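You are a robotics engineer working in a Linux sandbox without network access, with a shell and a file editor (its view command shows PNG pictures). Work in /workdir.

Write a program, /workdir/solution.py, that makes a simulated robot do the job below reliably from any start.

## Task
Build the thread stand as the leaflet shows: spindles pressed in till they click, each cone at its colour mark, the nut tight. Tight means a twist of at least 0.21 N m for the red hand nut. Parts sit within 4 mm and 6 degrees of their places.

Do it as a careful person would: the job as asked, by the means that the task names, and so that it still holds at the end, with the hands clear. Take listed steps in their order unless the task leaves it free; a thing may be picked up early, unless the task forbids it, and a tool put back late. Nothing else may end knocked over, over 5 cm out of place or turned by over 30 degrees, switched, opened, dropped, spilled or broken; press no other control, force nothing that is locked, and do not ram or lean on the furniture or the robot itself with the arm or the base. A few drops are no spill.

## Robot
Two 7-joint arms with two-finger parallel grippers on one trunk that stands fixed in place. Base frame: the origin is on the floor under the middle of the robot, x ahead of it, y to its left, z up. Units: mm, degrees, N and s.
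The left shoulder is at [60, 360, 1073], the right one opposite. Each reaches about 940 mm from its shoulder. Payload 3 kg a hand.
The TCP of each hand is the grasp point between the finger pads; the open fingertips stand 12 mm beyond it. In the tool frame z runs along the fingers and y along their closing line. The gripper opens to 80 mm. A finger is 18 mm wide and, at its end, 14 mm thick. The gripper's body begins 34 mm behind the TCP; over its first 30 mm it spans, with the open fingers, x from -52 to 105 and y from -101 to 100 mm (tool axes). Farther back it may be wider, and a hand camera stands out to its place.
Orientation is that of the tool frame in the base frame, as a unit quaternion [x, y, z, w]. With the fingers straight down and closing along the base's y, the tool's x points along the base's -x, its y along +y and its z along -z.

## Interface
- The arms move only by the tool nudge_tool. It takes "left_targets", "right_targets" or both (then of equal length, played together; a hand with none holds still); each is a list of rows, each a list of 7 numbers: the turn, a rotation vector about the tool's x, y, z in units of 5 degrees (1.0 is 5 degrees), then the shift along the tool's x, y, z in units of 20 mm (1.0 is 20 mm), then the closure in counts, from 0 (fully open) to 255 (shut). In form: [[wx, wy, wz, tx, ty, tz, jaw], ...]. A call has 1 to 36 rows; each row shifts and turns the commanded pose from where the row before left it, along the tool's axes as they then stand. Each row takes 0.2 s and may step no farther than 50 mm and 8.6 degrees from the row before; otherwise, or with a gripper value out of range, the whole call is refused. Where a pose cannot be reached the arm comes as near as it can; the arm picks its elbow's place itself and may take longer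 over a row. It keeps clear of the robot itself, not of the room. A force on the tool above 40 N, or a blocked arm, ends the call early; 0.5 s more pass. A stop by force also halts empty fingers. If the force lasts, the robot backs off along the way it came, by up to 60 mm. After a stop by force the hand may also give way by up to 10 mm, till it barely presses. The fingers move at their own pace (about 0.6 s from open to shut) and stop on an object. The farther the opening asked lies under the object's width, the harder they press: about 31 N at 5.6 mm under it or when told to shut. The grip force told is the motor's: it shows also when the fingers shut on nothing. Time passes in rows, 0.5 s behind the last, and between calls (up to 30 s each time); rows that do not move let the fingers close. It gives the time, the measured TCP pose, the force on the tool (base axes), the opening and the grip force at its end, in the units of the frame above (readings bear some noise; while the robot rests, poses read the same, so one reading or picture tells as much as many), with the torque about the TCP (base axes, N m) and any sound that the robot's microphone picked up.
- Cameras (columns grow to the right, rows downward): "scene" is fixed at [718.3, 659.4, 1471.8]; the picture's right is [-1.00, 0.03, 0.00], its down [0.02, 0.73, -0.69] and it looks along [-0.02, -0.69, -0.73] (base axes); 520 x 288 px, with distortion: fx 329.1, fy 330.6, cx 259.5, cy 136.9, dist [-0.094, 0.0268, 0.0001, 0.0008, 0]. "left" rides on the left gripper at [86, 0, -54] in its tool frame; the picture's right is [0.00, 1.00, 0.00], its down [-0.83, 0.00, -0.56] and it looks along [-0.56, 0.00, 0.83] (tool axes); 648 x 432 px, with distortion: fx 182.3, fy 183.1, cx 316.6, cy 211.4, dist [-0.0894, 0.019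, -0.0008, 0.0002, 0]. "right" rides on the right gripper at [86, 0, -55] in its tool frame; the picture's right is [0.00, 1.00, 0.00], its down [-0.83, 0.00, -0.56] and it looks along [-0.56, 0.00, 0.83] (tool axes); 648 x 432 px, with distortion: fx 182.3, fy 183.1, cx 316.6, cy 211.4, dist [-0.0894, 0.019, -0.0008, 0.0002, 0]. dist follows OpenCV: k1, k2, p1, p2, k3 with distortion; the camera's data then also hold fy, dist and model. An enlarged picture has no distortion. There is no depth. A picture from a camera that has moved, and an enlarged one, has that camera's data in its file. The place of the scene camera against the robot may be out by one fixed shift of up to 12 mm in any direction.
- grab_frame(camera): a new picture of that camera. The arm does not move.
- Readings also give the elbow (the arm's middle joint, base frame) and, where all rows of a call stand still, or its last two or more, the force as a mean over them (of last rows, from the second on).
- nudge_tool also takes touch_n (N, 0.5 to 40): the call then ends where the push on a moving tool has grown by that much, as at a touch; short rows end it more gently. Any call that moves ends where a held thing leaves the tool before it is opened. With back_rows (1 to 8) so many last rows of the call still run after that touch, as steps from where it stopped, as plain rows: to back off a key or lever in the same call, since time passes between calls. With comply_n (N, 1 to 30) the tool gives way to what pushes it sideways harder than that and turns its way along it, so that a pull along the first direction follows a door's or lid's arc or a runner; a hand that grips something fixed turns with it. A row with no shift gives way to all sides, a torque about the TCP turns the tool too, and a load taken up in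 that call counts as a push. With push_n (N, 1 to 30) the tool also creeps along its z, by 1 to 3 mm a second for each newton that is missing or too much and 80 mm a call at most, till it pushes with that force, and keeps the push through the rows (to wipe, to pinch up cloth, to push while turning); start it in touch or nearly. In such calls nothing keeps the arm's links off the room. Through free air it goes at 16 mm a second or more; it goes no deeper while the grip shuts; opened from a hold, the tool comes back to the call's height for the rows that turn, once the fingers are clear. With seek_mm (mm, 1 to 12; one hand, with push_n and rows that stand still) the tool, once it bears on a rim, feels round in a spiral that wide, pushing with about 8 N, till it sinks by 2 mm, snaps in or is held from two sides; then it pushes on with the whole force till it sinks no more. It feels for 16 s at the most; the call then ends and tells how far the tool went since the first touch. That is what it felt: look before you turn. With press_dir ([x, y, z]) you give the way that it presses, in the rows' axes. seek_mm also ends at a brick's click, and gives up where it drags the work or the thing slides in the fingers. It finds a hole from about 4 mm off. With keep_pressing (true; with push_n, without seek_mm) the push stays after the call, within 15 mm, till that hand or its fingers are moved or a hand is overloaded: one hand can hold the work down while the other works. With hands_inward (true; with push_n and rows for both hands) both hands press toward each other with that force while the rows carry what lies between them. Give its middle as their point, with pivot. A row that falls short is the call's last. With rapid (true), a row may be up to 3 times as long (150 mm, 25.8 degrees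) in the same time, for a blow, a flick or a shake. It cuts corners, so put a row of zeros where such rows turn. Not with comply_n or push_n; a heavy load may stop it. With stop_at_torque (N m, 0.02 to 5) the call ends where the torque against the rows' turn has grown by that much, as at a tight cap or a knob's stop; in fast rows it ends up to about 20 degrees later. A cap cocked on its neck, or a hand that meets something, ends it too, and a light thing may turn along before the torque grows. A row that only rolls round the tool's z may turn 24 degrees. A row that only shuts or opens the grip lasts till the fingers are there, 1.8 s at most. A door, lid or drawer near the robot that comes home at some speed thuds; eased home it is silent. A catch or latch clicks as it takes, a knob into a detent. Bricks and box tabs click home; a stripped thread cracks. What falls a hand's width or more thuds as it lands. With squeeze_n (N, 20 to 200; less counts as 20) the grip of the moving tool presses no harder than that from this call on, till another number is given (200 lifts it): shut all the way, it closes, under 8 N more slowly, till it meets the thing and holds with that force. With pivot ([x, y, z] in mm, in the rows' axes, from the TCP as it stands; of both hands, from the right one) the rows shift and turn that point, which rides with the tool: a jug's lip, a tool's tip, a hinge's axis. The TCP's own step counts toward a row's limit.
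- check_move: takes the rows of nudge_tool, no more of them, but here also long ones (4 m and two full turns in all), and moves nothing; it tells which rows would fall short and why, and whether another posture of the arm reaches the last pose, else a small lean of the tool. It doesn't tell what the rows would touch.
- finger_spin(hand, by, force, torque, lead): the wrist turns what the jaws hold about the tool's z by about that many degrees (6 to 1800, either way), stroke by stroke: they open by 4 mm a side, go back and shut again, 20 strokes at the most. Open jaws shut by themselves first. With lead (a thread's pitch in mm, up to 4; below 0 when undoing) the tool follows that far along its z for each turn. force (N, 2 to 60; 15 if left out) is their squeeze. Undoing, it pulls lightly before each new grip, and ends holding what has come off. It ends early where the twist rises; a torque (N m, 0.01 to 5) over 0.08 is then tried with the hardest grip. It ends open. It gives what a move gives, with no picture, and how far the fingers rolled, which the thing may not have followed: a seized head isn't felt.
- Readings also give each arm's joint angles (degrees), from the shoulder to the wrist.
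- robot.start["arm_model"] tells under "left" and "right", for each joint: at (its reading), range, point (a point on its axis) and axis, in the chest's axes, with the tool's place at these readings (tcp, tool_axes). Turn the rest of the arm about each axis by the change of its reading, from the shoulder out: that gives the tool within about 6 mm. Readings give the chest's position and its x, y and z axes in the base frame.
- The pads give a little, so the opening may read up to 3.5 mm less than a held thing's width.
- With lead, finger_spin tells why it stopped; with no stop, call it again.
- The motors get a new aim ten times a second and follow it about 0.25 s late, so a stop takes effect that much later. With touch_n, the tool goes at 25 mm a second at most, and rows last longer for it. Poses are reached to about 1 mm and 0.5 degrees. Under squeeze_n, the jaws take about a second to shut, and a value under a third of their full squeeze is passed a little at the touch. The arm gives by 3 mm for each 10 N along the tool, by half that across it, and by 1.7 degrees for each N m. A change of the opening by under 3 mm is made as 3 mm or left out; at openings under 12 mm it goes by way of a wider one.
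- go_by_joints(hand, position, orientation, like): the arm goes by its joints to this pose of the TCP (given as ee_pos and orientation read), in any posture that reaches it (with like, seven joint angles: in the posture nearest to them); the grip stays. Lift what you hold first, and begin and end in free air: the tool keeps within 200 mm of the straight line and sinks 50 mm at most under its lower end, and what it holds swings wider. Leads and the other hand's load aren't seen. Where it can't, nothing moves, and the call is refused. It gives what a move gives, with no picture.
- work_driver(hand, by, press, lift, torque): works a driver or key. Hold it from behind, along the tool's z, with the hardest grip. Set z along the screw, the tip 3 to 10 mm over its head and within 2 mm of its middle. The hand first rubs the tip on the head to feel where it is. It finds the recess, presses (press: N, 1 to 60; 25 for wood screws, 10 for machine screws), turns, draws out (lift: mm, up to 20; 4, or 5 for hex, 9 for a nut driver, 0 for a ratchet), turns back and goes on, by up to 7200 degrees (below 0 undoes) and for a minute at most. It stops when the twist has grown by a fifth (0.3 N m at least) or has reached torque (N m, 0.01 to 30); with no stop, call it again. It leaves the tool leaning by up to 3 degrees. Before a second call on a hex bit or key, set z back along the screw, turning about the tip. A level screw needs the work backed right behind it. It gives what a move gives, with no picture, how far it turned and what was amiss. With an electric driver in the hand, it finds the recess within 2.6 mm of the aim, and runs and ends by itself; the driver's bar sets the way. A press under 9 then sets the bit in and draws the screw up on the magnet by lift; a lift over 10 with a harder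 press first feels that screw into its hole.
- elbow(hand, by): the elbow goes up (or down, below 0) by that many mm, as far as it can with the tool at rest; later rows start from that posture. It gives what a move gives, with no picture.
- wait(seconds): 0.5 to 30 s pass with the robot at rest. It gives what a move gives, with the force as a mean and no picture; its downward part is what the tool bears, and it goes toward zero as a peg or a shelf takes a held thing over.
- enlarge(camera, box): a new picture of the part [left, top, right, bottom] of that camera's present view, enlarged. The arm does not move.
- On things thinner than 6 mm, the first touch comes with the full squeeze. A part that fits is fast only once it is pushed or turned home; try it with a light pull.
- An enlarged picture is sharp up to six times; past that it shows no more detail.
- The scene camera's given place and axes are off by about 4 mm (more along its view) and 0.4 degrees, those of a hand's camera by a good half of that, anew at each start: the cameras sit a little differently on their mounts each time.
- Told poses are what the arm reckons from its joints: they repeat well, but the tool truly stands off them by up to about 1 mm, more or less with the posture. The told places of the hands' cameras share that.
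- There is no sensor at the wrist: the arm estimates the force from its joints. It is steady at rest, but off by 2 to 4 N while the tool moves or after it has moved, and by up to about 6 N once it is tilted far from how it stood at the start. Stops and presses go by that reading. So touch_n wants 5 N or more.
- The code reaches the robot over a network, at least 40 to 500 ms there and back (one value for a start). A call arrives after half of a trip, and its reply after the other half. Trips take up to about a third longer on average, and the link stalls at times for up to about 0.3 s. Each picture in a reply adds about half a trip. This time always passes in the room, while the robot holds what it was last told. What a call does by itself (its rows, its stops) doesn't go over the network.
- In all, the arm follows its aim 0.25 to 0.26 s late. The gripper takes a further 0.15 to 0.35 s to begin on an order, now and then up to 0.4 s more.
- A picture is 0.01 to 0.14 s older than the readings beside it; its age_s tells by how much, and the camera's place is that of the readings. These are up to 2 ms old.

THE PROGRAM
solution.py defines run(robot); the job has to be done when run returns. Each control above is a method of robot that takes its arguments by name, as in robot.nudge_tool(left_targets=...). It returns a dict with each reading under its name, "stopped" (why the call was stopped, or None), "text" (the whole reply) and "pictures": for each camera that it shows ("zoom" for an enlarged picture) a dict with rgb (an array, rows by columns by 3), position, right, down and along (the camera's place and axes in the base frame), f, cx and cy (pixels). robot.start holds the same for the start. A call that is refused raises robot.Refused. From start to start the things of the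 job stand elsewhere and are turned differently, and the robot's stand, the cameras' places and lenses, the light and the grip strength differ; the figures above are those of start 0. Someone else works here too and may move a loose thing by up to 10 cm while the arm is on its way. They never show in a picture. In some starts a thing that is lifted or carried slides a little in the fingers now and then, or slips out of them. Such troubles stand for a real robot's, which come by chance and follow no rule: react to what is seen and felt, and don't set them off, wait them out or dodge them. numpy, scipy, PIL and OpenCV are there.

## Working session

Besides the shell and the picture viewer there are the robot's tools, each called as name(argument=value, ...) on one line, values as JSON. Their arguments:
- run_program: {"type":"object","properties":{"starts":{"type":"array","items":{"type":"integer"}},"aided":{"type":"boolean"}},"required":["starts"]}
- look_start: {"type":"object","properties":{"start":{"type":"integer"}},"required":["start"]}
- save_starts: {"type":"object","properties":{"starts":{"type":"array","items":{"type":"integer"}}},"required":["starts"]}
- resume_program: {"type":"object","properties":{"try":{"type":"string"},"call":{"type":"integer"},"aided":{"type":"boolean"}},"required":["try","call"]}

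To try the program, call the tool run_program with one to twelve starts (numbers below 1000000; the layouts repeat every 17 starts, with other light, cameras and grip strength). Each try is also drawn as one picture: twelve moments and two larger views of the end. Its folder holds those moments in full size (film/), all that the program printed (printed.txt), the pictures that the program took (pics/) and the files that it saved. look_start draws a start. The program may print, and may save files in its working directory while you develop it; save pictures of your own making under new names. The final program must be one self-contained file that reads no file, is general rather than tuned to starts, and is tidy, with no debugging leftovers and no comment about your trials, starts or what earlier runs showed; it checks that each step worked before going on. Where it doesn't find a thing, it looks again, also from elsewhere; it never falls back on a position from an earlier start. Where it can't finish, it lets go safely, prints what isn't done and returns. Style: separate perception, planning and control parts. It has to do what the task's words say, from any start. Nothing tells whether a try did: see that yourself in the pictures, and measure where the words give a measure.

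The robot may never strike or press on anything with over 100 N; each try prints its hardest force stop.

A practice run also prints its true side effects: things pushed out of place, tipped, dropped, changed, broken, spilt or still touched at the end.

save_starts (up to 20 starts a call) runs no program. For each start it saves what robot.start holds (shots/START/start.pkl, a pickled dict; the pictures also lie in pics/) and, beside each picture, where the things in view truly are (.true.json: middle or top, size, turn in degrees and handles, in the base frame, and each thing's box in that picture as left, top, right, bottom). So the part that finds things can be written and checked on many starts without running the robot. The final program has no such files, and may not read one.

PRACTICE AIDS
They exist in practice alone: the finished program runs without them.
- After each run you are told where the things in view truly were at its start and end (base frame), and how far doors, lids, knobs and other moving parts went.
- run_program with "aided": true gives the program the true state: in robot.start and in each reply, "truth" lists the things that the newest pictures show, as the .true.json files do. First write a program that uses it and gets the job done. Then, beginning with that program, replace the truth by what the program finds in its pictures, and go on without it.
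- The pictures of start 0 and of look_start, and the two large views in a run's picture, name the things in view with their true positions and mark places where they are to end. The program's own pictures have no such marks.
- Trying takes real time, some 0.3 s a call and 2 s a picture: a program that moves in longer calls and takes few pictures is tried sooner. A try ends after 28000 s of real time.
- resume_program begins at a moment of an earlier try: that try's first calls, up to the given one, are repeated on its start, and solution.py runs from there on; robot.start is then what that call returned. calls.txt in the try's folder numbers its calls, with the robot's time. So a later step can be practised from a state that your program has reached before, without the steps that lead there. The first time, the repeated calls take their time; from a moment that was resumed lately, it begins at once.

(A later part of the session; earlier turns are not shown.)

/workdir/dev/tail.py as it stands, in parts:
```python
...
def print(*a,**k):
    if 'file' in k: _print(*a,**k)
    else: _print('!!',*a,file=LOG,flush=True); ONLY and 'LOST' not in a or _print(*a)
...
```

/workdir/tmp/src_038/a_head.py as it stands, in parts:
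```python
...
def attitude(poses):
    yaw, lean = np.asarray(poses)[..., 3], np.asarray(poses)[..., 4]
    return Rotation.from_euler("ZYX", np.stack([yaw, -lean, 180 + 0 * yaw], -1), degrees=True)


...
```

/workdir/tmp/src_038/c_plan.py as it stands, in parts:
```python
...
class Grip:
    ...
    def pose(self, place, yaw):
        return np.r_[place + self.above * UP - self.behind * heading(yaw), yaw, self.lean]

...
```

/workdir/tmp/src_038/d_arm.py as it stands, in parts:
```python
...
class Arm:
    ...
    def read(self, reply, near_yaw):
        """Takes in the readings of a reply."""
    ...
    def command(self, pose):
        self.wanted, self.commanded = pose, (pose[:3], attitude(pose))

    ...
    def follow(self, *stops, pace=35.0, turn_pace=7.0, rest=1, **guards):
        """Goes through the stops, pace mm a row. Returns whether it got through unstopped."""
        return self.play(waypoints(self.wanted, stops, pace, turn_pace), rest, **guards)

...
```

```bash
cd /workdir && grep -h "out of reach" runs/03[3-8]_*/log.txt | cut -c1-330 | head -40; grep -c "out of reach" runs/03[3-8]_*/log.txt | grep -v ':0'; grep -h "NOTE posture" runs/03[3-8]_*/log.txt | head -30
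```

```text
    233 r [ 700. -480. 1050.  -20.   20.] e [ 18.9 253.7 -97.6  27.7  11.5] F [-0.8 -0.8  1.1] T 0.01 g 24.2 q38,-17  ['right hand out of reach, approached as far as the arm can: row 7 (row 7: joint 5, 6 at its end (1 is at the shoulder); short by 39']
    234 r [ 718.9 -226.3 1100.     7.7   31.5] e [  -1.7    0.1 -139.7    0.     0.4] F [0.5 0.7 0.8] T -0.08 g 24.2 q37,-17  ['right hand out of reach, approached as far as the arm can: row 2 (row 2: joint 5, 6 at its end (1 is at the shoulder); short by 21']
    191 r [ 700. -480. 1050.  -20.   20.] e [-45.3 179.4 -69.8  21.7   7.7] F [ 0.5 -1.  -0.9] T -0.09 g 79.8 q26,-24  ['right hand out of reach, approached as far as the arm can: row 9 (row 9: joint 5, 6 at its end (1 is at the shoulder); short by 10']
    192 r [ 654.7 -300.6 1100.     1.7   27.7] e [  -1.7    0.  -112.    -0.5    0.6] F [-0.4 -1.5  1.2] T -0.02 g 79.8 q25,-25  ['right hand out of reach, approached as far as the arm can: row 2 (row 2: joint 5, 6 at its end (1 is at the shoulder); short by 22']
    81 r [560.  288.4 873.9 -90.   15.1] e [  0.4 -71.6   0.4  -0.2  -0. ] F [ 0.1 -0.1 -1.6] T -0.15 g 33.7 q75,-11  ['right hand out of reach, approached as far as the arm can: row 14 (row 14: the arm is stretched; short by 4.0 mm and 0.0 degrees)']
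    82 r [ 560.4  216.8 1100.   -90.2   15.1] e [  -1.6   -1.6 -173.     0.2   -0.2] F [-0.2  0.7 -0.1] T -0.09 g 33.7 q71,-11  ['right hand out of reach, approached as far as the arm can: row 3 (row 3: the arm is stretched; short by 11.0 mm and 0.0 degrees)']
    236 r [702.7 107.8 776.  -53.    0. ] e [ -1.9 -16.4 274.2   0.9   0.7] F [ 0.4  0.6 -1. ] T 0.34 g 41.9 q63,27  ['right hand out of reach, approached as far as the arm can: row 18 (row 18: the arm is stretched; short by 16.0 mm and 1.0 degrees)']
    237 r [ 700.8   91.4 1100.   -52.1    0.7] e [ -1.3  -0.7 -45.2   0.    0. ] F [ 1.2  0.6 -1. ] T 0.29 g 41.9 q63,26  ['right hand out of reach, approached as far as the arm can: row 2 (row 2: the arm is stretched; short by 20.0 mm and 0.0 degrees)']
    254 r [702.8 108.1 776.  -53.    0. ] e [ -0.1 -20.1 273.7   1.    0.8] F [ 0.4  0.2 -0.3] T 0.15 g 41.9 q60,4  ['right hand out of reach, approached as far as the arm can: row 18 (row 18: the arm is stretched; short by 20.0 mm and 1.0 degrees)']
    255 r [ 702.7   88.  1100.   -52.     0.8] e [ -1.   -1.1 -42.8   0.    0. ] F [0.1 0.5 0.1] T 0.25 g 41.9 q60,4  ['right hand out of reach, approached as far as the arm can: row 2 (row 2: the arm is stretched; short by 17.0 mm and 0.0 degrees)']
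    272 r [702.9 107.9 776.  -53.    0. ] e [ -1.  -18.6 272.7   1.    0.8] F [ 0.1  0.7 -0.2] T 0.27 g 41.9 q59,3  ['right hand out of reach, approached as far as the arm can: row 18 (row 18: the arm is stretched; short by 19.0 mm and 1.0 degrees)']
    273 r [ 701.9   89.3 1100.   -52.     0.8] e [ -0.3  -0.9 -42.4   0.    0.1] F [ 0.7  0.4 -0.3] T 0.14 g 41.9 q59,3  ['right hand out of reach, approached as far as the arm can: row 2 (row 2: the arm is stretched; short by 17.0 mm and 0.0 degrees)']
    290 r [702.9 108.3 776.  -53.    0. ] e [ -0.7 -17.5 273.8   0.8   0.5] F [ 0.3  1.2 -0.7] T 0.26 g 41.9 q61,5  ['right hand out of reach, approached as far as the arm can: row 18 (row 18: the arm is stretched; short by 18.0 mm and 1.0 degrees)']
    291 r [ 702.2   90.8 1100.   -52.2    0.5] e [ -2.1  -1.9 -42.4  -0.   -0.1] F [-0.2  1.2 -0.3] T 0.28 g 41.9 q60,5  ['right hand out of reach, approached as far as the arm can: row 2 (row 2: the arm is stretched; short by 17.0 mm and 0.0 degrees)']
    135 l [ 700.  480. 1050.   20.   20.] e [  30.  -181.9  -95.4  -19.4   11.9] F [ 0.1 -0.3 -1.2] T -0.16 g 68.7 q38,-20  ['left hand out of reach, approached as far as the arm can: row 8 (row 8: joint 5, 6 at its end (1 is at the shoulder); short by 25.']
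    136 l [ 730.   298.1 1100.     0.6   31.9] e [  -1.1    0.1 -137.3   -0.1    0.3] F [ 0.3 -0.8 -3.5] T -0.15 g 68.7 q37,-21  ['left hand out of reach, approached as far as the arm can: row 2 (row 2: joint 5, 6 at its end (1 is at the shoulder); short by 20.']
    364 r [ 743.1 -115.7  985.7   21.2   20.3] e [-156.4 -146.2  -39.6  -10.3    0.3] F [-0.1 -1.3 -2.9] T -0.08 g 41.2 q21,-20  ['right hand out of reach, approached as far as the arm can: row 9 (row 9: joint 5, 6 at its end (1 is at the shoulder); short by 25']
    365 r [ 586.7 -261.9 1170.    10.9   20.6] e [  -1.3   -0.2 -215.2    0.1    0.6] F [-0.3 -1.6 -4.4] T -0.03 g 41.2 q20,-20  ['right hand out of reach, approached as far as the arm can: row 2 (row 2: joint 5, 6 at its end (1 is at the shoulder); short by 23']
    366 r [ 585.4 -262.1 1170.    11.    21.2] e [  -1.1   -0.5 -206.8   -0.     0.4] F [ 1.2 -1.3 -2.8] T -0.04 g 41.2 q19,-21  ['right hand out of reach, approached as far as the arm can: row 2 (row 2: joint 5, 6 at its end (1 is at the shoulder); short by 22']
    367 r [ 584.3 -262.6 1170.    11.    21.6] e [  -0.3    0.  -201.7   -0.     0.6] F [ 0.3 -0.9 -3. ] T -0.11 g 41.2 q19,-22  ['right hand out of reach, approached as far as the arm can: row 2 (row 2: joint 5, 6 at its end (1 is at the shoulder); short by 30']
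    368 r [ 584.  -262.6 1170.    11.    22.2] e [  -1.6   -0.4 -192.9    0.     1.1] F [ 0.6 -1.5 -2.5] T -0.12 g 41.2 q17,-23  ['right hand out of reach, approached as far as the arm can: row 2 (row 2: joint 5, 6 at its end (1 is at the shoulder); short by 25']
runs/034_start49/log.txt:2
runs/034_start59/log.txt:2
runs/036_start57/log.txt:2
runs/037_start51/log.txt:8
runs/038_start73/log.txt:7
NOTE posture right [-10.7, 10.2, 0.6, 114.9, -6.1, 35.4, -165.7] [-0.2  0.1  0.5 -0.1 -0. ]
NOTE posture right [-10.9, 10.3, 0.8, 114.8, -6.1, 35.4, -165.8] [ 0.2  0.1  0.4 -0.  -0.1]
NOTE posture left [-11.2, 10.2, 1.1, 115.0, -6.3, 35.1, -165.6] [ 0.1 -0.5 -0.2  0.1  0.1]
NOTE posture right [-10.5, 10.2, 0.3, 115.1, -5.6, 35.2, -166.4] [-0.3  0.1  0.3  0.2 -0. ]
NOTE posture left [-11.2, 10.3, 1.0, 114.8, -5.9, 35.3, -166.1] [ 0.4  0.6 -0.1 -0.  -0.1]
NOTE posture right [-10.7, 10.3, 0.5, 114.8, -5.8, 35.4, -166.2] [ 0.1  0.2  0.1  0.2 -0.1]
NOTE posture right [-11.0, 10.3, 0.8, 114.9, -5.8, 35.2, -166.2] [ 0.4  0.1 -0.2  0.2 -0. ]
NOTE posture right [-11.1, 10.2, 0.9, 114.8, -6.0, 35.6, -165.7] [-0.2  0.2  0.1 -0.2 -0.2]
NOTE posture right [-11.2, 10.2, 1.0, 115.0, -6.2, 35.2, -165.5] [ 0.1 -0.1  0.3 -0.3  0.1]
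NOTE posture right [-10.1, 10.1, -0.1, 115.0, -5.7, 35.1, -166.4] [-0.1 -0.5  0.5  0.2  0.1]
NOTE posture right [-10.6, 10.3, 0.4, 114.9, -5.8, 35.3, -166.2] [ 0.  -0.1 -0.1  0.1 -0.1]
NOTE posture left [-11.7, 10.4, 1.6, 114.7, -6.2, 35.6, -165.7] [ 0.8 -0.1  0.3 -0.  -0.2]
NOTE posture right [-10.5, 10.2, 0.3, 115.0, -6.1, 35.2, -165.9] [-0.1 -0.2  0.4 -0.   0.1]
NOTE posture right [-10.6, 10.2, 0.4, 114.9, -5.7, 35.5, -166.1] [-0.6 -0.2  0.1 -0.1 -0.3]
NOTE posture right [15.9, 4.4, -3.7, 117.1, -8.5, 34.1, -161.8] [-0.6 -0.3 -0.3  0.1  0.1]
NOTE posture left [-10.2, 10.2, 0.0, 115.0, -5.8, 35.1, -166.0] [ 0.3 -0.5  0.2 -0.   0.1]
NOTE posture right [7.1, 4.6, 5.4, 116.7, -10.2, 34.7, -160.6] [ 0.2  0.5 -0.2  0.1 -0. ]
NOTE posture right [8.0, 4.4, 4.3, 117.1, -9.9, 34.2, -160.9] [-0.3 -0.2  0.3  0.2  0.3]
NOTE posture right [-10.9, 10.2, 0.8, 114.9, -6.3, 35.4, -165.7] [-0.3  0.2  0.6 -0.  -0.1]
NOTE posture right [-10.7, 10.2, 0.5, 114.9, -5.6, 35.3, -166.4] [-0.5 -0.2 -0.1  0.2 -0.1]
NOTE posture right [-11.1, 10.3, 1.0, 114.7, -5.9, 35.7, -166.2] [ 0.1 -0.1  0.2  0.1 -0.4]
NOTE posture right [-11.2, 10.2, 1.0, 114.9, -6.1, 35.5, -166.0] [-0.5 -0.1  0.5  0.1 -0.1]
NOTE posture right [-10.1, 10.2, -0.1, 115.0, -6.0, 35.1, -165.7] [-0.3  0.2  0.2 -0.3  0.1]
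NOTE posture right [-9.9, 10.2, -0.2, 115.0, -6.2, 35.2, -166.0] [-0.1  0.   0.3  0.2  0. ]
NOTE posture left [-10.9, 10.2, 0.7, 115.1, -5.9, 35.0, -165.9] [0.1 0.2 0.1 0.1 0.1]
NOTE posture right [-10.4, 10.3, 0.2, 114.8, -6.0, 35.4, -165.7] [ 0.3  0.1 -0.4 -0.1 -0.1]
NOTE posture right [7.8, 4.4, 4.5, 116.8, -9.5, 34.6, -161.2] [-0.3  0.3  0.6  0.1 -0. ]
NOTE posture right [-11.6, 10.2, 1.4, 114.9, -6.2, 35.4, -165.7] [ 0.1  0.   0.5  0.  -0.1]
NOTE posture right [-9.8, 10.2, -0.4, 115.0, -6.1, 35.2, -165.9] [0.2 0.  0.1 0.1 0.1]
NOTE posture left [-13.4, 10.2, 3.3, 115.0, -6.8, 35.2, -165.5] [-0.1  0.2 -0.1 -0.1 -0. ]
```

```bash
cd /workdir && cp solution.py tmp/sol_038.py && cat > solution.py <<'E'
import numpy as np
from scipy.spatial.transform import Rotation
def q(yaw,lean): return Rotation.from_euler("ZYX",[yaw,-lean,180],degrees=True).as_quat().tolist()
def run(robot):
    s=robot.start
    print(s['right_joint angles'],s['right_ee_pos'],s['right_elbow'],s['right_finger_gap'])
    p=s['right_ee_pos']
    like=[9,-10,0,141,0,30,-181]
    for name,pos,ori,lk in [('a',[690,-230,1170],q(0,25),[-10,5,0,110,-6,45,-166]),('b',[690,-230,1100],q(0,25),[-10,10,0,115,-6,35,-166]),
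        ('c',[690,-230,1050],q(0,25),[-10,10,0,115,-6,35,-166]),('d',[p[0],p[1],1050],q(10,22),like),('e',p,q(10,22),like),('f',[690,-230,1170],q(0,25),None)]:
        try:
            k=dict(like=lk) if lk else {}
            r=robot.go_by_joints(hand='right',position=list(pos),orientation=ori,**k)
            print(name,'ok',r['text']); break
        except robot.Refused as e: print(name,'refused',e)
E
```

```text
(no output)
```

resume_program(try="038_start73", call=365, aided=true)

```text
start 73: the program ran to its end; ended at 855 s after 6 calls; force stops 0; side effects: ts yellow is still touched; picture: runs/039_start73/film.png
truly, at the start (base frame, mm): stand base middle [779.0, 26.0, 762.0], turned -89.0 degrees; black cone plate middle [591.0, -207.0, 745.0], turned -108.0 degrees; cone holder middle [637.0, 86.0, 757.0], turned -98.0 degrees; red thread cone middle [712.0, 318.0, 794.0], turned -122.0 degrees; black cone plate middle [612.0, -326.0, 745.0], turned -71.0 degrees; cone holder middle [660.0, 24.0, 757.0], turned -96.0 degrees; white thread cone middle [843.0, 252.0, 794.0], turned -101.0 degrees; black cone plate middle [708.0, -222.0, 745.0], turned -94.0 degrees; cone holder middle [655.0, -44.0, 757.0], turned -83.0 degrees; blue thread cone middle [924.0, 318.0, 794.0], turned -71.0 degrees; black cone plate middle [770.0, -321.0, 745.0], turned -98.0 degrees; cone holder middle [623.0, -127.0, 757.0], turned -105.0 degrees; yellow thread cone middle [697.0, 235.0, 794.0], turned -94.0 degrees; square mast middle [850.0, -263.0, 851.0], turned -83.0 degrees; thread guide bar middle [559.0, 28.0, 746.0], turned -94.0 degrees; spindle middle [855.0, -308.0, 795.0], turned -83.0 degrees
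truly, at the end (base frame, mm): stand base middle [779.0, 26.0, 762.0], turned -89.0 degrees; black cone plate middle [785.0, 151.0, 777.0], turned -106.0 degrees; cone holder middle [786.0, 78.0, 799.0], turned -66.0 degrees; red thread cone middle [712.0, 318.0, 794.0], turned -122.0 degrees; black cone plate middle [789.0, -98.0, 777.0], turned -5.0 degrees; cone holder middle [785.0, 151.0, 799.0], turned -80.0 degrees; white thread cone middle [843.0, 252.0, 794.0], turned -101.0 degrees; black cone plate middle [788.0, -26.0, 777.0], turned -70.0 degrees; cone holder middle [788.0, -25.0, 799.0], turned -77.0 degrees; blue thread cone middle [924.0, 318.0, 794.0], turned -71.0 degrees; black cone plate middle [786.0, 78.0, 777.0], turned -102.0 degrees; cone holder middle [789.0, -98.0, 799.0], turned -93.0 degrees; yellow thread cone middle [587.0, -262.0, 921.0], turned 16.0 degrees; square mast middle [850.0, -263.0, 851.0], turned -83.0 degrees; thread guide bar middle [559.0, 28.0, 746.0], turned -94.0 degrees; spindle middle [790.0, -98.0, 806.0], turned -97.0 degrees
[26.2, 20.6, -20.7, 107.5, -164.3, -32.7, -14.7] [585.7, -262.2, 954.9] [238.2, -305.2, 1341.9] 41.2
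a refused it found no way there; nothing moved
b refused it found no way there; nothing moved
c refused it found no way there; nothing moved
d refused it found no way there; nothing moved
e refused it found no way there; nothing moved
f refused it found no way there; nothing moved
```

```bash
cd /workdir && grep -c "5, 6 at its end" runs/0[0-3]*/log.txt | grep -v ':0'; sed -n 120,156p runs/038_start73/log.txt | cut -c1-200; cat src/a_head.py src/b_see.py src/c_plan.py src/d_arm.py > solution.py; cat >> solution.py <<'E'
np.set_printoptions(precision=1,suppress=True,linewidth=200)
def run(robot):
    a=object.__new__(Arm); a.robot,a.side,a.outward=robot,'right',-1; a.opening,a.hold,a.clicked,a.cramped=0.0,None,False,False
    a.read(robot.start,0.0); a.command(a.pose)
    print(a.pose,a.joints)
    def go(pose,like):
        try:
            r=robot.go_by_joints(hand='right',position=list(pose[:3]),orientation=attitude(np.array(pose)).as_quat().tolist(),like=like)
            a.read(r,0.0); a.command(a.pose); print('ok',pose,a.joints,a.gap); return True
        except robot.Refused as e: print('refused',pose,e)
    for lean in (35,50,65):
        a.follow(np.r_[a.pose[:4],lean]); print(a.pose,a.joints,a.cramped)
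        a.follow(np.r_[a.pose[:2],1100,a.pose[3:]]); print(a.pose,a.joints,a.cramped)
        if go([690,-230,1170,0,25],[-10,5,0,110,-6,45,-166]) or go([690,-230,1170,0,lean],[-10,5,0,120,-6,20,-166]): break
E
```

```text
runs/022_start2/log.txt:2
runs/032_start12/log.txt:1
runs/032_start14/log.txt:21
runs/034_start49/log.txt:2
runs/034_start59/log.txt:2
runs/038_start73/log.txt:7
    111 r [788.5 -97.4 824.2   6.2  49.9] e [ 0.1 -0.3  7.7  0.1  0.5] F [-0.3 -3.9  8.6] T -0.03 g 9.1 q56,-22  ['heard: snap']
    112 r [788.8 -97.8 831.9   6.2  49.9] e [0.2 0.1 0.  0.2 0.2] F [ 1.2 -2.  -5. ] T -0.01 g 9.1 q56,-21  
    113 r grip 24 24.1 [788.2 -97.5 832.9   6.5  50.1] F [ 0.3 -1.5 -3. ] T -0.2 
    114 r [775.5 -99.  884.7   6.2  49.9] e [ 0.  -0.2  0.7  0.2  0.2] F [ 0.6 -3.1 -1.4] T -0.03 g 24.1 q48,-24  
  see 28 spindle [788.8 -97.5 756. ] d [ 0.3 -0.2  0. ] yaw 1.2 q 0.77 [([789.0, -98.0], [756.0, 856.0], -97.0, 0)]
STEP 4 calls 115 time 252.4
==== ('plate', 124.0)
    116 r [ 700. -480. 1050.  -20.   20.] e [-0.6  0.4  1.  -0.1 -0. ] F [ 0.5 -1.7 -1.6] T -0.12 g 24.1 q12,-38  
PICK plate [ 593.8 -205.   740. ] Grip(side='left', lean=40, behind=4, above=16.5) [ 589.9 -204.   756.5  -15.    40. ] -> [779.9 151.1 791.1 -13.8  40. ]
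    117 l grip 69 69.0 [ 700.7  479.5 1051.1   19.9   20.1] F [-1.1  0.  -2. ] T -0.12 
    118 l [ 589.9 -204.   801.   -15.    40. ] e [-0.3 -0.2 -0.5 -0.2  0.1] F [ 1.1  0.9 -0.8] T -0.33 g 69.0 q53,7  
  survey 29 s0 p4 h4 c4 m1 b1 n1
  see 30 plate [ 592.2 -206.4  740. ] d [-0.6 -0.4  0. ] yaw 0.0 q 0.81 [([591.0, -207.0], [740.0, 750.0], -108.0, 0)]
    121 l [ 587.7 -205.8  801.   -15.    40. ] e [ 0.5  0.  -0.4 -0.2  0. ] F [ 2.   2.5 -1.5] T -0.36 g 69.0 q53,7  
    122 l [ 587.7 -205.8  756.5  -15.    40. ] e [-0.3  0.4 -0.8 -0.2  0. ] F [ 1.1  0.9 -0.3] T -0.1 g 69.0 q59,5 touch 
    123 l grip 0.0 54.7 [ 587.5 -205.3  755.7  -15.2   40. ] F [ 1.2  0.9 -0.4] T -0.1 
    124 l [ 587.7 -205.8  765.7  -15.    40. ] e [-0.   0.8 -0.6 -0.2  0. ] F [ 0.5  0.  -3. ] T -0.18 g 54.7 q58,6  
    125 l [730.9 163.1 887.7 -13.8  40. ] e [-1.   0.8  1.4  0.2  0.3] F [ 1.   1.4 -2.5] T -0.41 g 54.7 q41,-32  
  see 31 plate [  4.4  -0.  -15.7] d [0.1 0.1 0. ] yaw 15.0 q 0.82 []
  held black cone plate true centre in hand frame [  4.2   0.1 -11.1] model [  4.5  -0.  -10.7] tilt 0
  see 32 spindle [783.7 150.2 756. ] d [0.8 0.3 0. ] yaw 1.2 q 0.67 []
    128 l [780.1 151.4 889.1 -13.8  40. ] e [-1.2  0.3 -0.6  0.1  0.1] F [ 0.5 -0.1 -1.5] T -0.07 g 54.7 q58,-44  
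    129 l [780.1 151.4 876.7 -13.8  40. ] e [ 0.4  0.1 -0.3  0.2  0. ] F [ 1.2 -0.1 -2.2] T -0.07 g 54.7 q57,-40  
    131 l [780.1 151.4 790.3 -13.8  40. ] e [-0.   0.2 -0.9  0.2  0. ] F [ 1.8  0.8 -0.6] T -0.26 g 54.7 q61,-25 touch 
    132 l grip 69 68.7 [780.3 151.8 789.7 -14.   39.9] F [ 1.1  0.8 -1.5] T -0.31 
    133 l [754.8 157.7 884.7 -13.8  40. ] e [ 0.8 -0.  -0.5 -0.2  0. ] F [ 1.7 -0.8 -1.9] T -0.13 g 68.7 q49,-34  
  see 33 plate [784.5 150.5 772. ] d [0.3 0.3 0. ] yaw 1.2 q 0.73 [([785.0, 151.0], [772.0, 782.0], -106.0, 0)]
STEP 5 calls 134 time 304.2
==== ('plate', 52.0)
    135 l [ 700.  480. 1050.   20.   20.] e [  30.  -181.9  -95.4  -19.4   11.9] F [ 0.1 -0.3 -1.2] T -0.16 g 68.7 q38,-20  ['left hand out of reach, approached as far as the arm can: row 8 (row 8: jo
!! Trying again: the hand was stopped on its way.
    136 l [ 730.   298.1 1100.     0.6   31.9] e [  -1.1    0.1 -137.3   -0.1    0.3] F [ 0.3 -0.8 -3.5] T -0.15 g 68.7 q37,-21  ['left hand out of reach, approached as far as the arm can: row 2 (row 
NOTE posture left [8.4, 4.4, 4.0, 116.9, -9.4, 34.4, -161.2] [-0.3 -0.3  0.2 -0.  -0. ]
    138 l [ 690.  230. 1010.    0.   25.] e [ 0.4  0.  -0.3 -0.  -0. ] F [ 1.8  0.  -1.2] T -0.1 g 68.7 q11,3  
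    139 l grip 80.0 79.7 [ 690.3  230.  1009.9   -0.    25. ] F [ 1.6  0.1 -1.3] T -0.1 
  survey 34 s0 p3 h4 c4 m1 b1 n1
    141 l [ 700.  480. 1050.   20.   20.] e [-0.8 -0.2  0.8  0.3  0.2] F [ 0.6  0.2 -2.7] T -0.19 g 79.7 q10,-9  
```

resume_program(try="038_start73", call=365, aided=true)

```text
start 73: the program ran to its end; ended at 872 s after 11 calls; force stops 0; side effects: ts yellow is still touched; picture: runs/040_start73/film.png
truly, at the start (base frame, mm): stand base middle [779.0, 26.0, 762.0], turned -89.0 degrees; black cone plate middle [591.0, -207.0, 745.0], turned -108.0 degrees; cone holder middle [637.0, 86.0, 757.0], turned -98.0 degrees; red thread cone middle [712.0, 318.0, 794.0], turned -122.0 degrees; black cone plate middle [612.0, -326.0, 745.0], turned -71.0 degrees; cone holder middle [660.0, 24.0, 757.0], turned -96.0 degrees; white thread cone middle [843.0, 252.0, 794.0], turned -101.0 degrees; black cone plate middle [708.0, -222.0, 745.0], turned -94.0 degrees; cone holder middle [655.0, -44.0, 757.0], turned -83.0 degrees; blue thread cone middle [924.0, 318.0, 794.0], turned -71.0 degrees; black cone plate middle [770.0, -321.0, 745.0], turned -98.0 degrees; cone holder middle [623.0, -127.0, 757.0], turned -105.0 degrees; yellow thread cone middle [697.0, 235.0, 794.0], turned -94.0 degrees; square mast middle [850.0, -263.0, 851.0], turned -83.0 degrees; thread guide bar middle [559.0, 28.0, 746.0], turned -94.0 degrees; spindle middle [855.0, -308.0, 795.0], turned -83.0 degrees
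truly, at the end (base frame, mm): stand base middle [779.0, 26.0, 762.0], turned -89.0 degrees; black cone plate middle [785.0, 151.0, 777.0], turned -106.0 degrees; cone holder middle [786.0, 78.0, 799.0], turned -66.0 degrees; red thread cone middle [712.0, 318.0, 794.0], turned -122.0 degrees; black cone plate middle [789.0, -98.0, 777.0], turned -5.0 degrees; cone holder middle [785.0, 151.0, 799.0], turned -80.0 degrees; white thread cone middle [843.0, 252.0, 794.0], turned -101.0 degrees; black cone plate middle [788.0, -26.0, 777.0], turned -70.0 degrees; cone holder middle [788.0, -25.0, 799.0], turned -77.0 degrees; blue thread cone middle [924.0, 318.0, 794.0], turned -71.0 degrees; black cone plate middle [786.0, 78.0, 777.0], turned -102.0 degrees; cone holder middle [789.0, -98.0, 799.0], turned -93.0 degrees; yellow thread cone middle [693.0, -230.0, 1136.0], turned 6.0 degrees; square mast middle [850.0, -263.0, 851.0], turned -83.0 degrees; thread guide bar middle [559.0, 28.0, 746.0], turned -94.0 degrees; spindle middle [790.0, -98.0, 806.0], turned -97.0 degrees
[ 585.7 -262.2  954.9   11.    21.2] [26.2, 20.6, -20.7, 107.5, -164.3, -32.7, -14.7]
[ 586.  -262.4  955.6   11.1   35.2] [17.1, 11.5, -11.9, 120.9, -157.4, -13.8, -25.2] False
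[ 585.8 -263.3 1093.1   11.2   35.1] [67.5, 6.7, -63.0, 109.6, -164.0, -33.1, -15.3] True
refused [690, -230, 1170, 0, 25] it found no way there; nothing moved
refused [690, -230, 1170, 0, 35] it found no way there; nothing moved
[ 586.5 -263.1 1092.9   11.2   49.9] [159.5, 7.0, -160.4, 128.7, -127.6, -13.5, -57.9] False
[ 586.7 -262.4 1099.1   11.1   50. ] [154.5, 7.5, -155.4, 127.5, -129.6, -14.7, -55.1] False
refused [690, -230, 1170, 0, 25] it found no way there; nothing moved
refused [690, -230, 1170, 0, 50] it found no way there; nothing moved
[ 586.8 -262.7 1098.7   11.4   63.2] [143.7, 10.2, -139.3, 155.2, -18.0, -32.7, -161.9] False
[ 587.1 -262.4 1098.9   11.3   61.6] [144.6, 11.1, -140.9, 154.7, -21.3, -30.0, -159.1] False
ok [690, -230, 1170, 0, 25] [21.6, 1.4, -9.0, 110.2, -7.4, 44.1, -163.2] 41.2
```

```bash
cd /workdir && grep -n "survey\|NOTE\|!!\|====\|RECOVER\|PICK\|force" runs/038_start70/log.txt | cut -c1-230 | head -150
```

```text
3:  survey 2 s0 p1 h4 c3 m0 b1 n1
4:  survey 3 s4 p4 h4 c3 m0 b1 n1
8:  survey 4 s4 p4 h4 c3 m0 b1 n1
22:==== ('spindle', 124.0)
23:PICK spindle [ 847.6 -415.4  745. ] Grip(side='right', lean=35, behind=0, above=76) [ 847.6 -415.4  821.    -5.    35. ] -> [771.4 135.1 839.   36.5  35. ]
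26:  survey 9 s4 p4 h4 c3 m1 b1 n1
48:==== ('spindle', 52.0)
49:PICK spindle [ 854.6 -371.   745. ] Grip(side='right', lean=30, behind=0, above=76) [ 854.6 -371.   821.     0.    30. ] -> [779.5  63.6 839.   31.5  30. ]
52:  survey 14 s3 p4 h4 c3 m1 b1 n1
76:==== ('spindle', -52.0)
77:PICK spindle [ 861.1 -327.   745. ] Grip(side='right', lean=25, behind=0, above=76) [ 861.1 -327.   821.     5.    25. ] -> [791.3 -39.7 839.   21.5  25. ]
80:  survey 19 s2 p4 h4 c3 m1 b1 n1
106:==== ('spindle', -124.0)
107:PICK spindle [ 868.1 -283.1  745. ] Grip(side='right', lean=30, behind=0, above=76) [ 868.1 -283.1  821.    10.    30. ] -> [ 799.5 -111.3  839.    16.5   30. ]
110:  survey 24 s1 p4 h4 c3 m1 b1 n1
148:==== ('plate', 124.0)
150:PICK plate [ 577.1 -208.5  740. ] Grip(side='left', lean=20, behind=1, above=16.5) [ 576.4 -207.8  756.5  -45.    20. ] -> [770.5 135.5 824.  -23.5  20. ]
153:  survey 32 s0 p4 h4 c3 m1 b1 n1
171:==== ('plate', 52.0)
173:PICK plate [ 751.8 -297.4  740. ] Grip(side='right', lean=25, behind=1, above=16.5) [ 750.8 -297.5  756.5    5.    25. ] -> [778.7  63.  821.8  36.5  25. ]
176:  survey 37 s0 p3 h4 c3 m1 b1 n1
193:==== ('plate', -52.0)
194:PICK plate [ 617.9 -326.8  740. ] Grip(side='right', lean=20, behind=1, above=16.5) [ 616.9 -326.9  756.5    5.    20. ] -> [790.3 -39.6 832.   -8.5  20. ]
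197:  survey 42 s0 p2 h4 c3 m1 b1 n1
216:==== ('plate', -124.0)
217:PICK plate [ 732.7 -203.3  740. ] Grip(side='right', lean=40, behind=4, above=16.5) [ 729.4 -205.6  756.5   35.    40. ] -> [ 795.7 -112.7  799.7   21.5   40. ]
220:  survey 47 s0 p1 h4 c3 m1 b1 n1
227:!! Trying again: the fingers did not close on the plate.
231:  survey 49 s0 p1 h4 c3 m1 b1 n1
235:  survey 50 s0 p1 h4 c3 m1 b1 n1
236:RECOVER []
237:PICK plate [ 693.2 -287.   740. ] Grip(side='right', lean=40, behind=4, above=16.5) [ 690.4 -284.2  756.5  -45.    40. ] -> [ 795.7 -112.7  799.7   21.5   40. ]
240:  survey 51 s0 p1 h4 c3 m1 b1 n1
247:NOTE sabotage [ 697.9 -259.7  888.1  -34.    39.8] 0.0
248:!! Trying again: dropped 217.
252:  survey 53 s0 p0 h4 c3 m1 b1 n1
255:  survey 54 s0 p0 h4 c3 m1 b1 n1
260:  survey 56 s0 p1 h4 c3 m1 b1 n1
261:RECOVER []
262:PICK plate [ 689.  -287.1  740. ] Grip(side='right', lean=40, behind=4, above=16.5) [ 686.2 -284.3  756.5  -45.    40. ] -> [ 795.7 -112.7  799.7   21.5   40. ]
265:  survey 57 s0 p1 h4 c3 m1 b1 n1
282:==== ('holder', 124.0)
284:NOTE posture right [-11.3, 10.2, 1.2, 115.0, -6.1, 35.1, -166.0] [0.1 0.  0.3 0.2 0.1]
285:PICK holder [ 639.7 -101.5  740. ] Grip(side='left', lean=20, behind=0, above=26) [ 639.7 -101.5  766.   -40.    20. ] -> [771.4 135.1 824.  -23.5  20. ]
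288:  survey 62 s0 p0 h4 c3 m1 b1 n1
296:NOTE sabotage [646.7  -8.1 892.8 -34.4  20.2] 0.0
297:!! Trying again: dropped 259.
301:  survey 64 s0 p0 h4 c3 m1 b1 n1
304:  survey 65 s0 p0 h4 c3 m1 b1 n1
307:RECOVER []
308:PICK holder [636.   44.8 740. ] Grip(side='left', lean=20, behind=0, above=26) [636.   44.8 766.  -30.   20. ] -> [771.4 135.1 824.  -23.5  20. ]
311:  survey 67 s0 p0 h4 c3 m1 b1 n1
328:==== ('holder', 52.0)
330:PICK holder [667.  103.2 740. ] Grip(side='right', lean=25, behind=0, above=26) [667.  103.2 766.   35.   25. ] -> [779.5  63.6 822.1  36.5  25. ]
333:  survey 72 s0 p0 h3 c3 m1 b1 n1
350:==== ('holder', -52.0)
351:PICK holder [653.3 -37.9 740. ] Grip(side='right', lean=20, behind=0, above=26) [653.3 -37.9 766.   30.   20. ] -> [791.3 -39.7 832.   26.5  20. ]
354:  survey 77 s0 p0 h2 c3 m1 b1 n1
357:!! Trying again: the holder is no longer where it was.
361:  survey 80 s0 p0 h1 c3 m1 b1 n1
365:  survey 81 s0 p0 h1 c3 m1 b1 n1
366:NOTE fallen 82 fallen holder [652.7 -79.9 740. ] -99 0.0 q 0.80 True [([652.0, -80.0, 754.0], 156.0, 95)]
369:  survey 83 s0 p0 h1 c3 m1 b1 n1
370:RECOVER [('cone holder', [652.0, -80.0, 754.0], 156.0, 95)]
373:  survey 84 s0 p0 h1 c3 m1 b1 n1
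374:NOTE fallen 85 fallen holder [652.5 -79.9 740. ] -99 0.0 q 0.80 True [([652.0, -40.0, 757.0], -64.0, 0), ([652.0, -80.0, 754.0], 156.0, 95)]
375:NOTE take fallen holder Grip(side='right', lean=np.float64(0.0), behind=-0.0, above=np.float64(19.959246136637738)) [652.5 -79.9 760.  -61.2   0. ] -> fallen holder [ 650. -190.  760.  -90.    0.] 70
392:  survey 86 s0 p0 h1 c3 m1 b1 n1
393:NOTE fallen 87 fallen holder [ 648.9 -189.2  740. ] -127 0.0 q 0.77 True [([648.0, -189.0, 754.0], 128.0, 95)]
396:  survey 88 s0 p0 h1 c3 m1 b1 n1
397:NOTE fallen 89 fallen holder [ 648.8 -189.3  740. ] -127 0.0 q 0.77 True [([648.0, -189.0, 754.0], 128.0, 95)]
398:NOTE take fallen holder Grip(side='right', lean=71.2, behind=0, above=20.0) [ 647.  -191.7  756.  -127.2  -24. ] -> holder [ 570.  -320.   774.9  -55.    71.2] 44
413:!! Trying again: the holder is not where it was put.
417:  survey 91 s0 p0 h1 c3 m1 b1 n1
420:  survey 92 s0 p0 h1 c3 m1 b1 n1
425:  survey 94 s0 p0 h2 c3 m1 b1 n1
426:RECOVER []
428:PICK holder [630.5 -49.5 740. ] Grip(side='left', lean=25, behind=0, above=26) [630.5 -49.5 766.  -35.   25. ] -> [791.3 -39.7 822.2 -28.5  25. ]
431:  survey 95 s0 p0 h2 c3 m1 b1 n1
434:!! Trying again: the holder is no longer where it was.
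437:  survey 98 s0 p0 h1 c3 m1 b1 n1
441:  survey 99 s0 p0 h1 c3 m1 b1 n1
445:  survey 101 s0 p0 h1 c3 m1 b1 n1
448:  survey 102 s0 p0 h1 c3 m1 b1 n1
449:NOTE fallen 103 tumbled holder [665.1 -27.9 723.5] 0 0 q 0.62 True [([652.0, -40.0, 757.0], -64.0, 0)]
450:RECOVER []
453:  survey 104 s0 p0 h1 c3 m1 b1 n1
454:NOTE fallen 105 tumbled holder [651.  -40.8 722.2] 0 0 q 0.72 True [([652.0, -40.0, 757.0], -64.0, 0)]
456:NOTE take tumbled holder Grip(side='left', lean=0, behind=0, above=25.0) [651.  -40.8 752.5 -35.    0. ] -> tumbled holder [730. 350. 760.  55.   0.] 44
466:    409 l [730.1 350.1 787.2  55.    0. ] e [ 0.7  0.4 15.8  0.  -0.1] F [ 2.1 -1.3  3.4] T 0.25 g 30.5 q43,15  ['stops so far: 1, the hardest at 40 N', 'stopped in row 35 (left hand): the force on the tool passed its limit at
467:!! Trying again: the hand was stopped on its way.
468:NOTE put back
477:  survey 106 s0 p0 h1 c3 m1 b1 n1
480:  survey 107 s0 p0 h1 c3 m1 b1 n1
484:  survey 108 s0 p0 h1 c3 m1 b1 n1
485:NOTE fallen 109 tumbled holder [652.2 -41.6 738.5] 0 0 q 0.77 True [([652.0, -41.0, 757.0], -68.0, 0)]
486:RECOVER []
489:  survey 110 s0 p0 h1 c3 m1 b1 n1
490:NOTE fallen 111 tumbled holder [652.4 -41.  735. ] 0 0 q 0.79 True [([652.0, -41.0, 757.0], -68.0, 0)]
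492:NOTE take tumbled holder Grip(side='left', lean=0, behind=0, above=25.0) [652.4 -41.  760.  -35.    0. ] -> tumbled holder [730. 350. 760.  50.   0.] 44
502:    441 l [729.7 349.6 779.2  50.    0. ] e [ 3.3 -1.2 23.5 -0.3 -1.1] F [1.1 1.1 6.4] T 0.04 g 29.3 q45,22  ['stops so far: 2, the hardest at 43 N', 'stopped in row 34 (left hand): the force on the tool passed its limit at 43
503:!! Trying again: the hand was stopped on its way.
504:NOTE put back
513:  survey 112 s0 p0 h1 c3 m1 b1 n1
516:  survey 113 s0 p0 h1 c3 m1 b1 n1
520:  survey 114 s0 p0 h1 c3 m1 b1 n1
521:NOTE fallen 115 tumbled holder [653.  -41.7 737.8] 0 0 q 0.77 True [([653.0, -41.0, 757.0], -69.0, 0)]
522:RECOVER []
525:  survey 116 s0 p0 h1 c3 m1 b1 n1
526:NOTE fallen 117 tumbled holder [653.  -41.2 735. ] 0 0 q 0.79 True [([653.0, -41.0, 757.0], -69.0, 0)]
528:NOTE take tumbled holder Grip(side='left', lean=0, behind=0, above=25.0) [653.  -41.2 760.  -35.    0. ] -> tumbled holder [730. 350. 760.  50.   0.] 44
539:    474 l [730.  350.  779.3  50.    0. ] e [-0.5 -0.3 23.7 -0.1  0.1] F [ 0.6 -1.9  5.5] T 0.08 g 29.3 q46,27  ['stops so far: 3, the hardest at 43 N', 'stopped in row 34 (left hand): the force on the tool passed its limit at
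540:!! Trying again: the hand was stopped on its way.
541:NOTE put back
550:  survey 118 s0 p0 h1 c3 m1 b1 n1
553:  survey 119 s0 p0 h1 c3 m1 b1 n1
555:NOTE posture left [-10.9, 10.3, 0.7, 114.7, -6.1, 35.6, -165.6] [ 0.2  0.   0.   0.2 -0.2]
558:  survey 120 s0 p0 h1 c3 m1 b1 n1
559:NOTE fallen 121 tumbled holder [653.5 -40.7 738.2] 0 0 q 0.76 True [([653.0, -40.0, 757.0], -70.0, 0)]
560:RECOVER []
563:  survey 122 s0 p0 h1 c3 m1 b1 n1
564:NOTE fallen 123 tumbled holder [653.5 -40.2 734.5] 0 0 q 0.79 True [([653.0, -40.0, 757.0], -70.0, 0)]
566:NOTE take tumbled holder Grip(side='left', lean=0, behind=0, above=25.0) [653.5 -40.2 759.5 -35.    0. ] -> tumbled holder [730. 350. 760.  55.   0.] 44
575:    506 l [730.4 350.5 779.3  55.    0. ] e [-1.5  0.5 23.9  0.4 -0. ] F [ 2.6 -1.7  2.2] T 0.01 g 29.3 q41,-1  ['stops so far: 4, the hardest at 43 N', 'stopped in row 35 (left hand): the force on the tool passed its limit at
576:!! LOST the hand was stopped on its way
```

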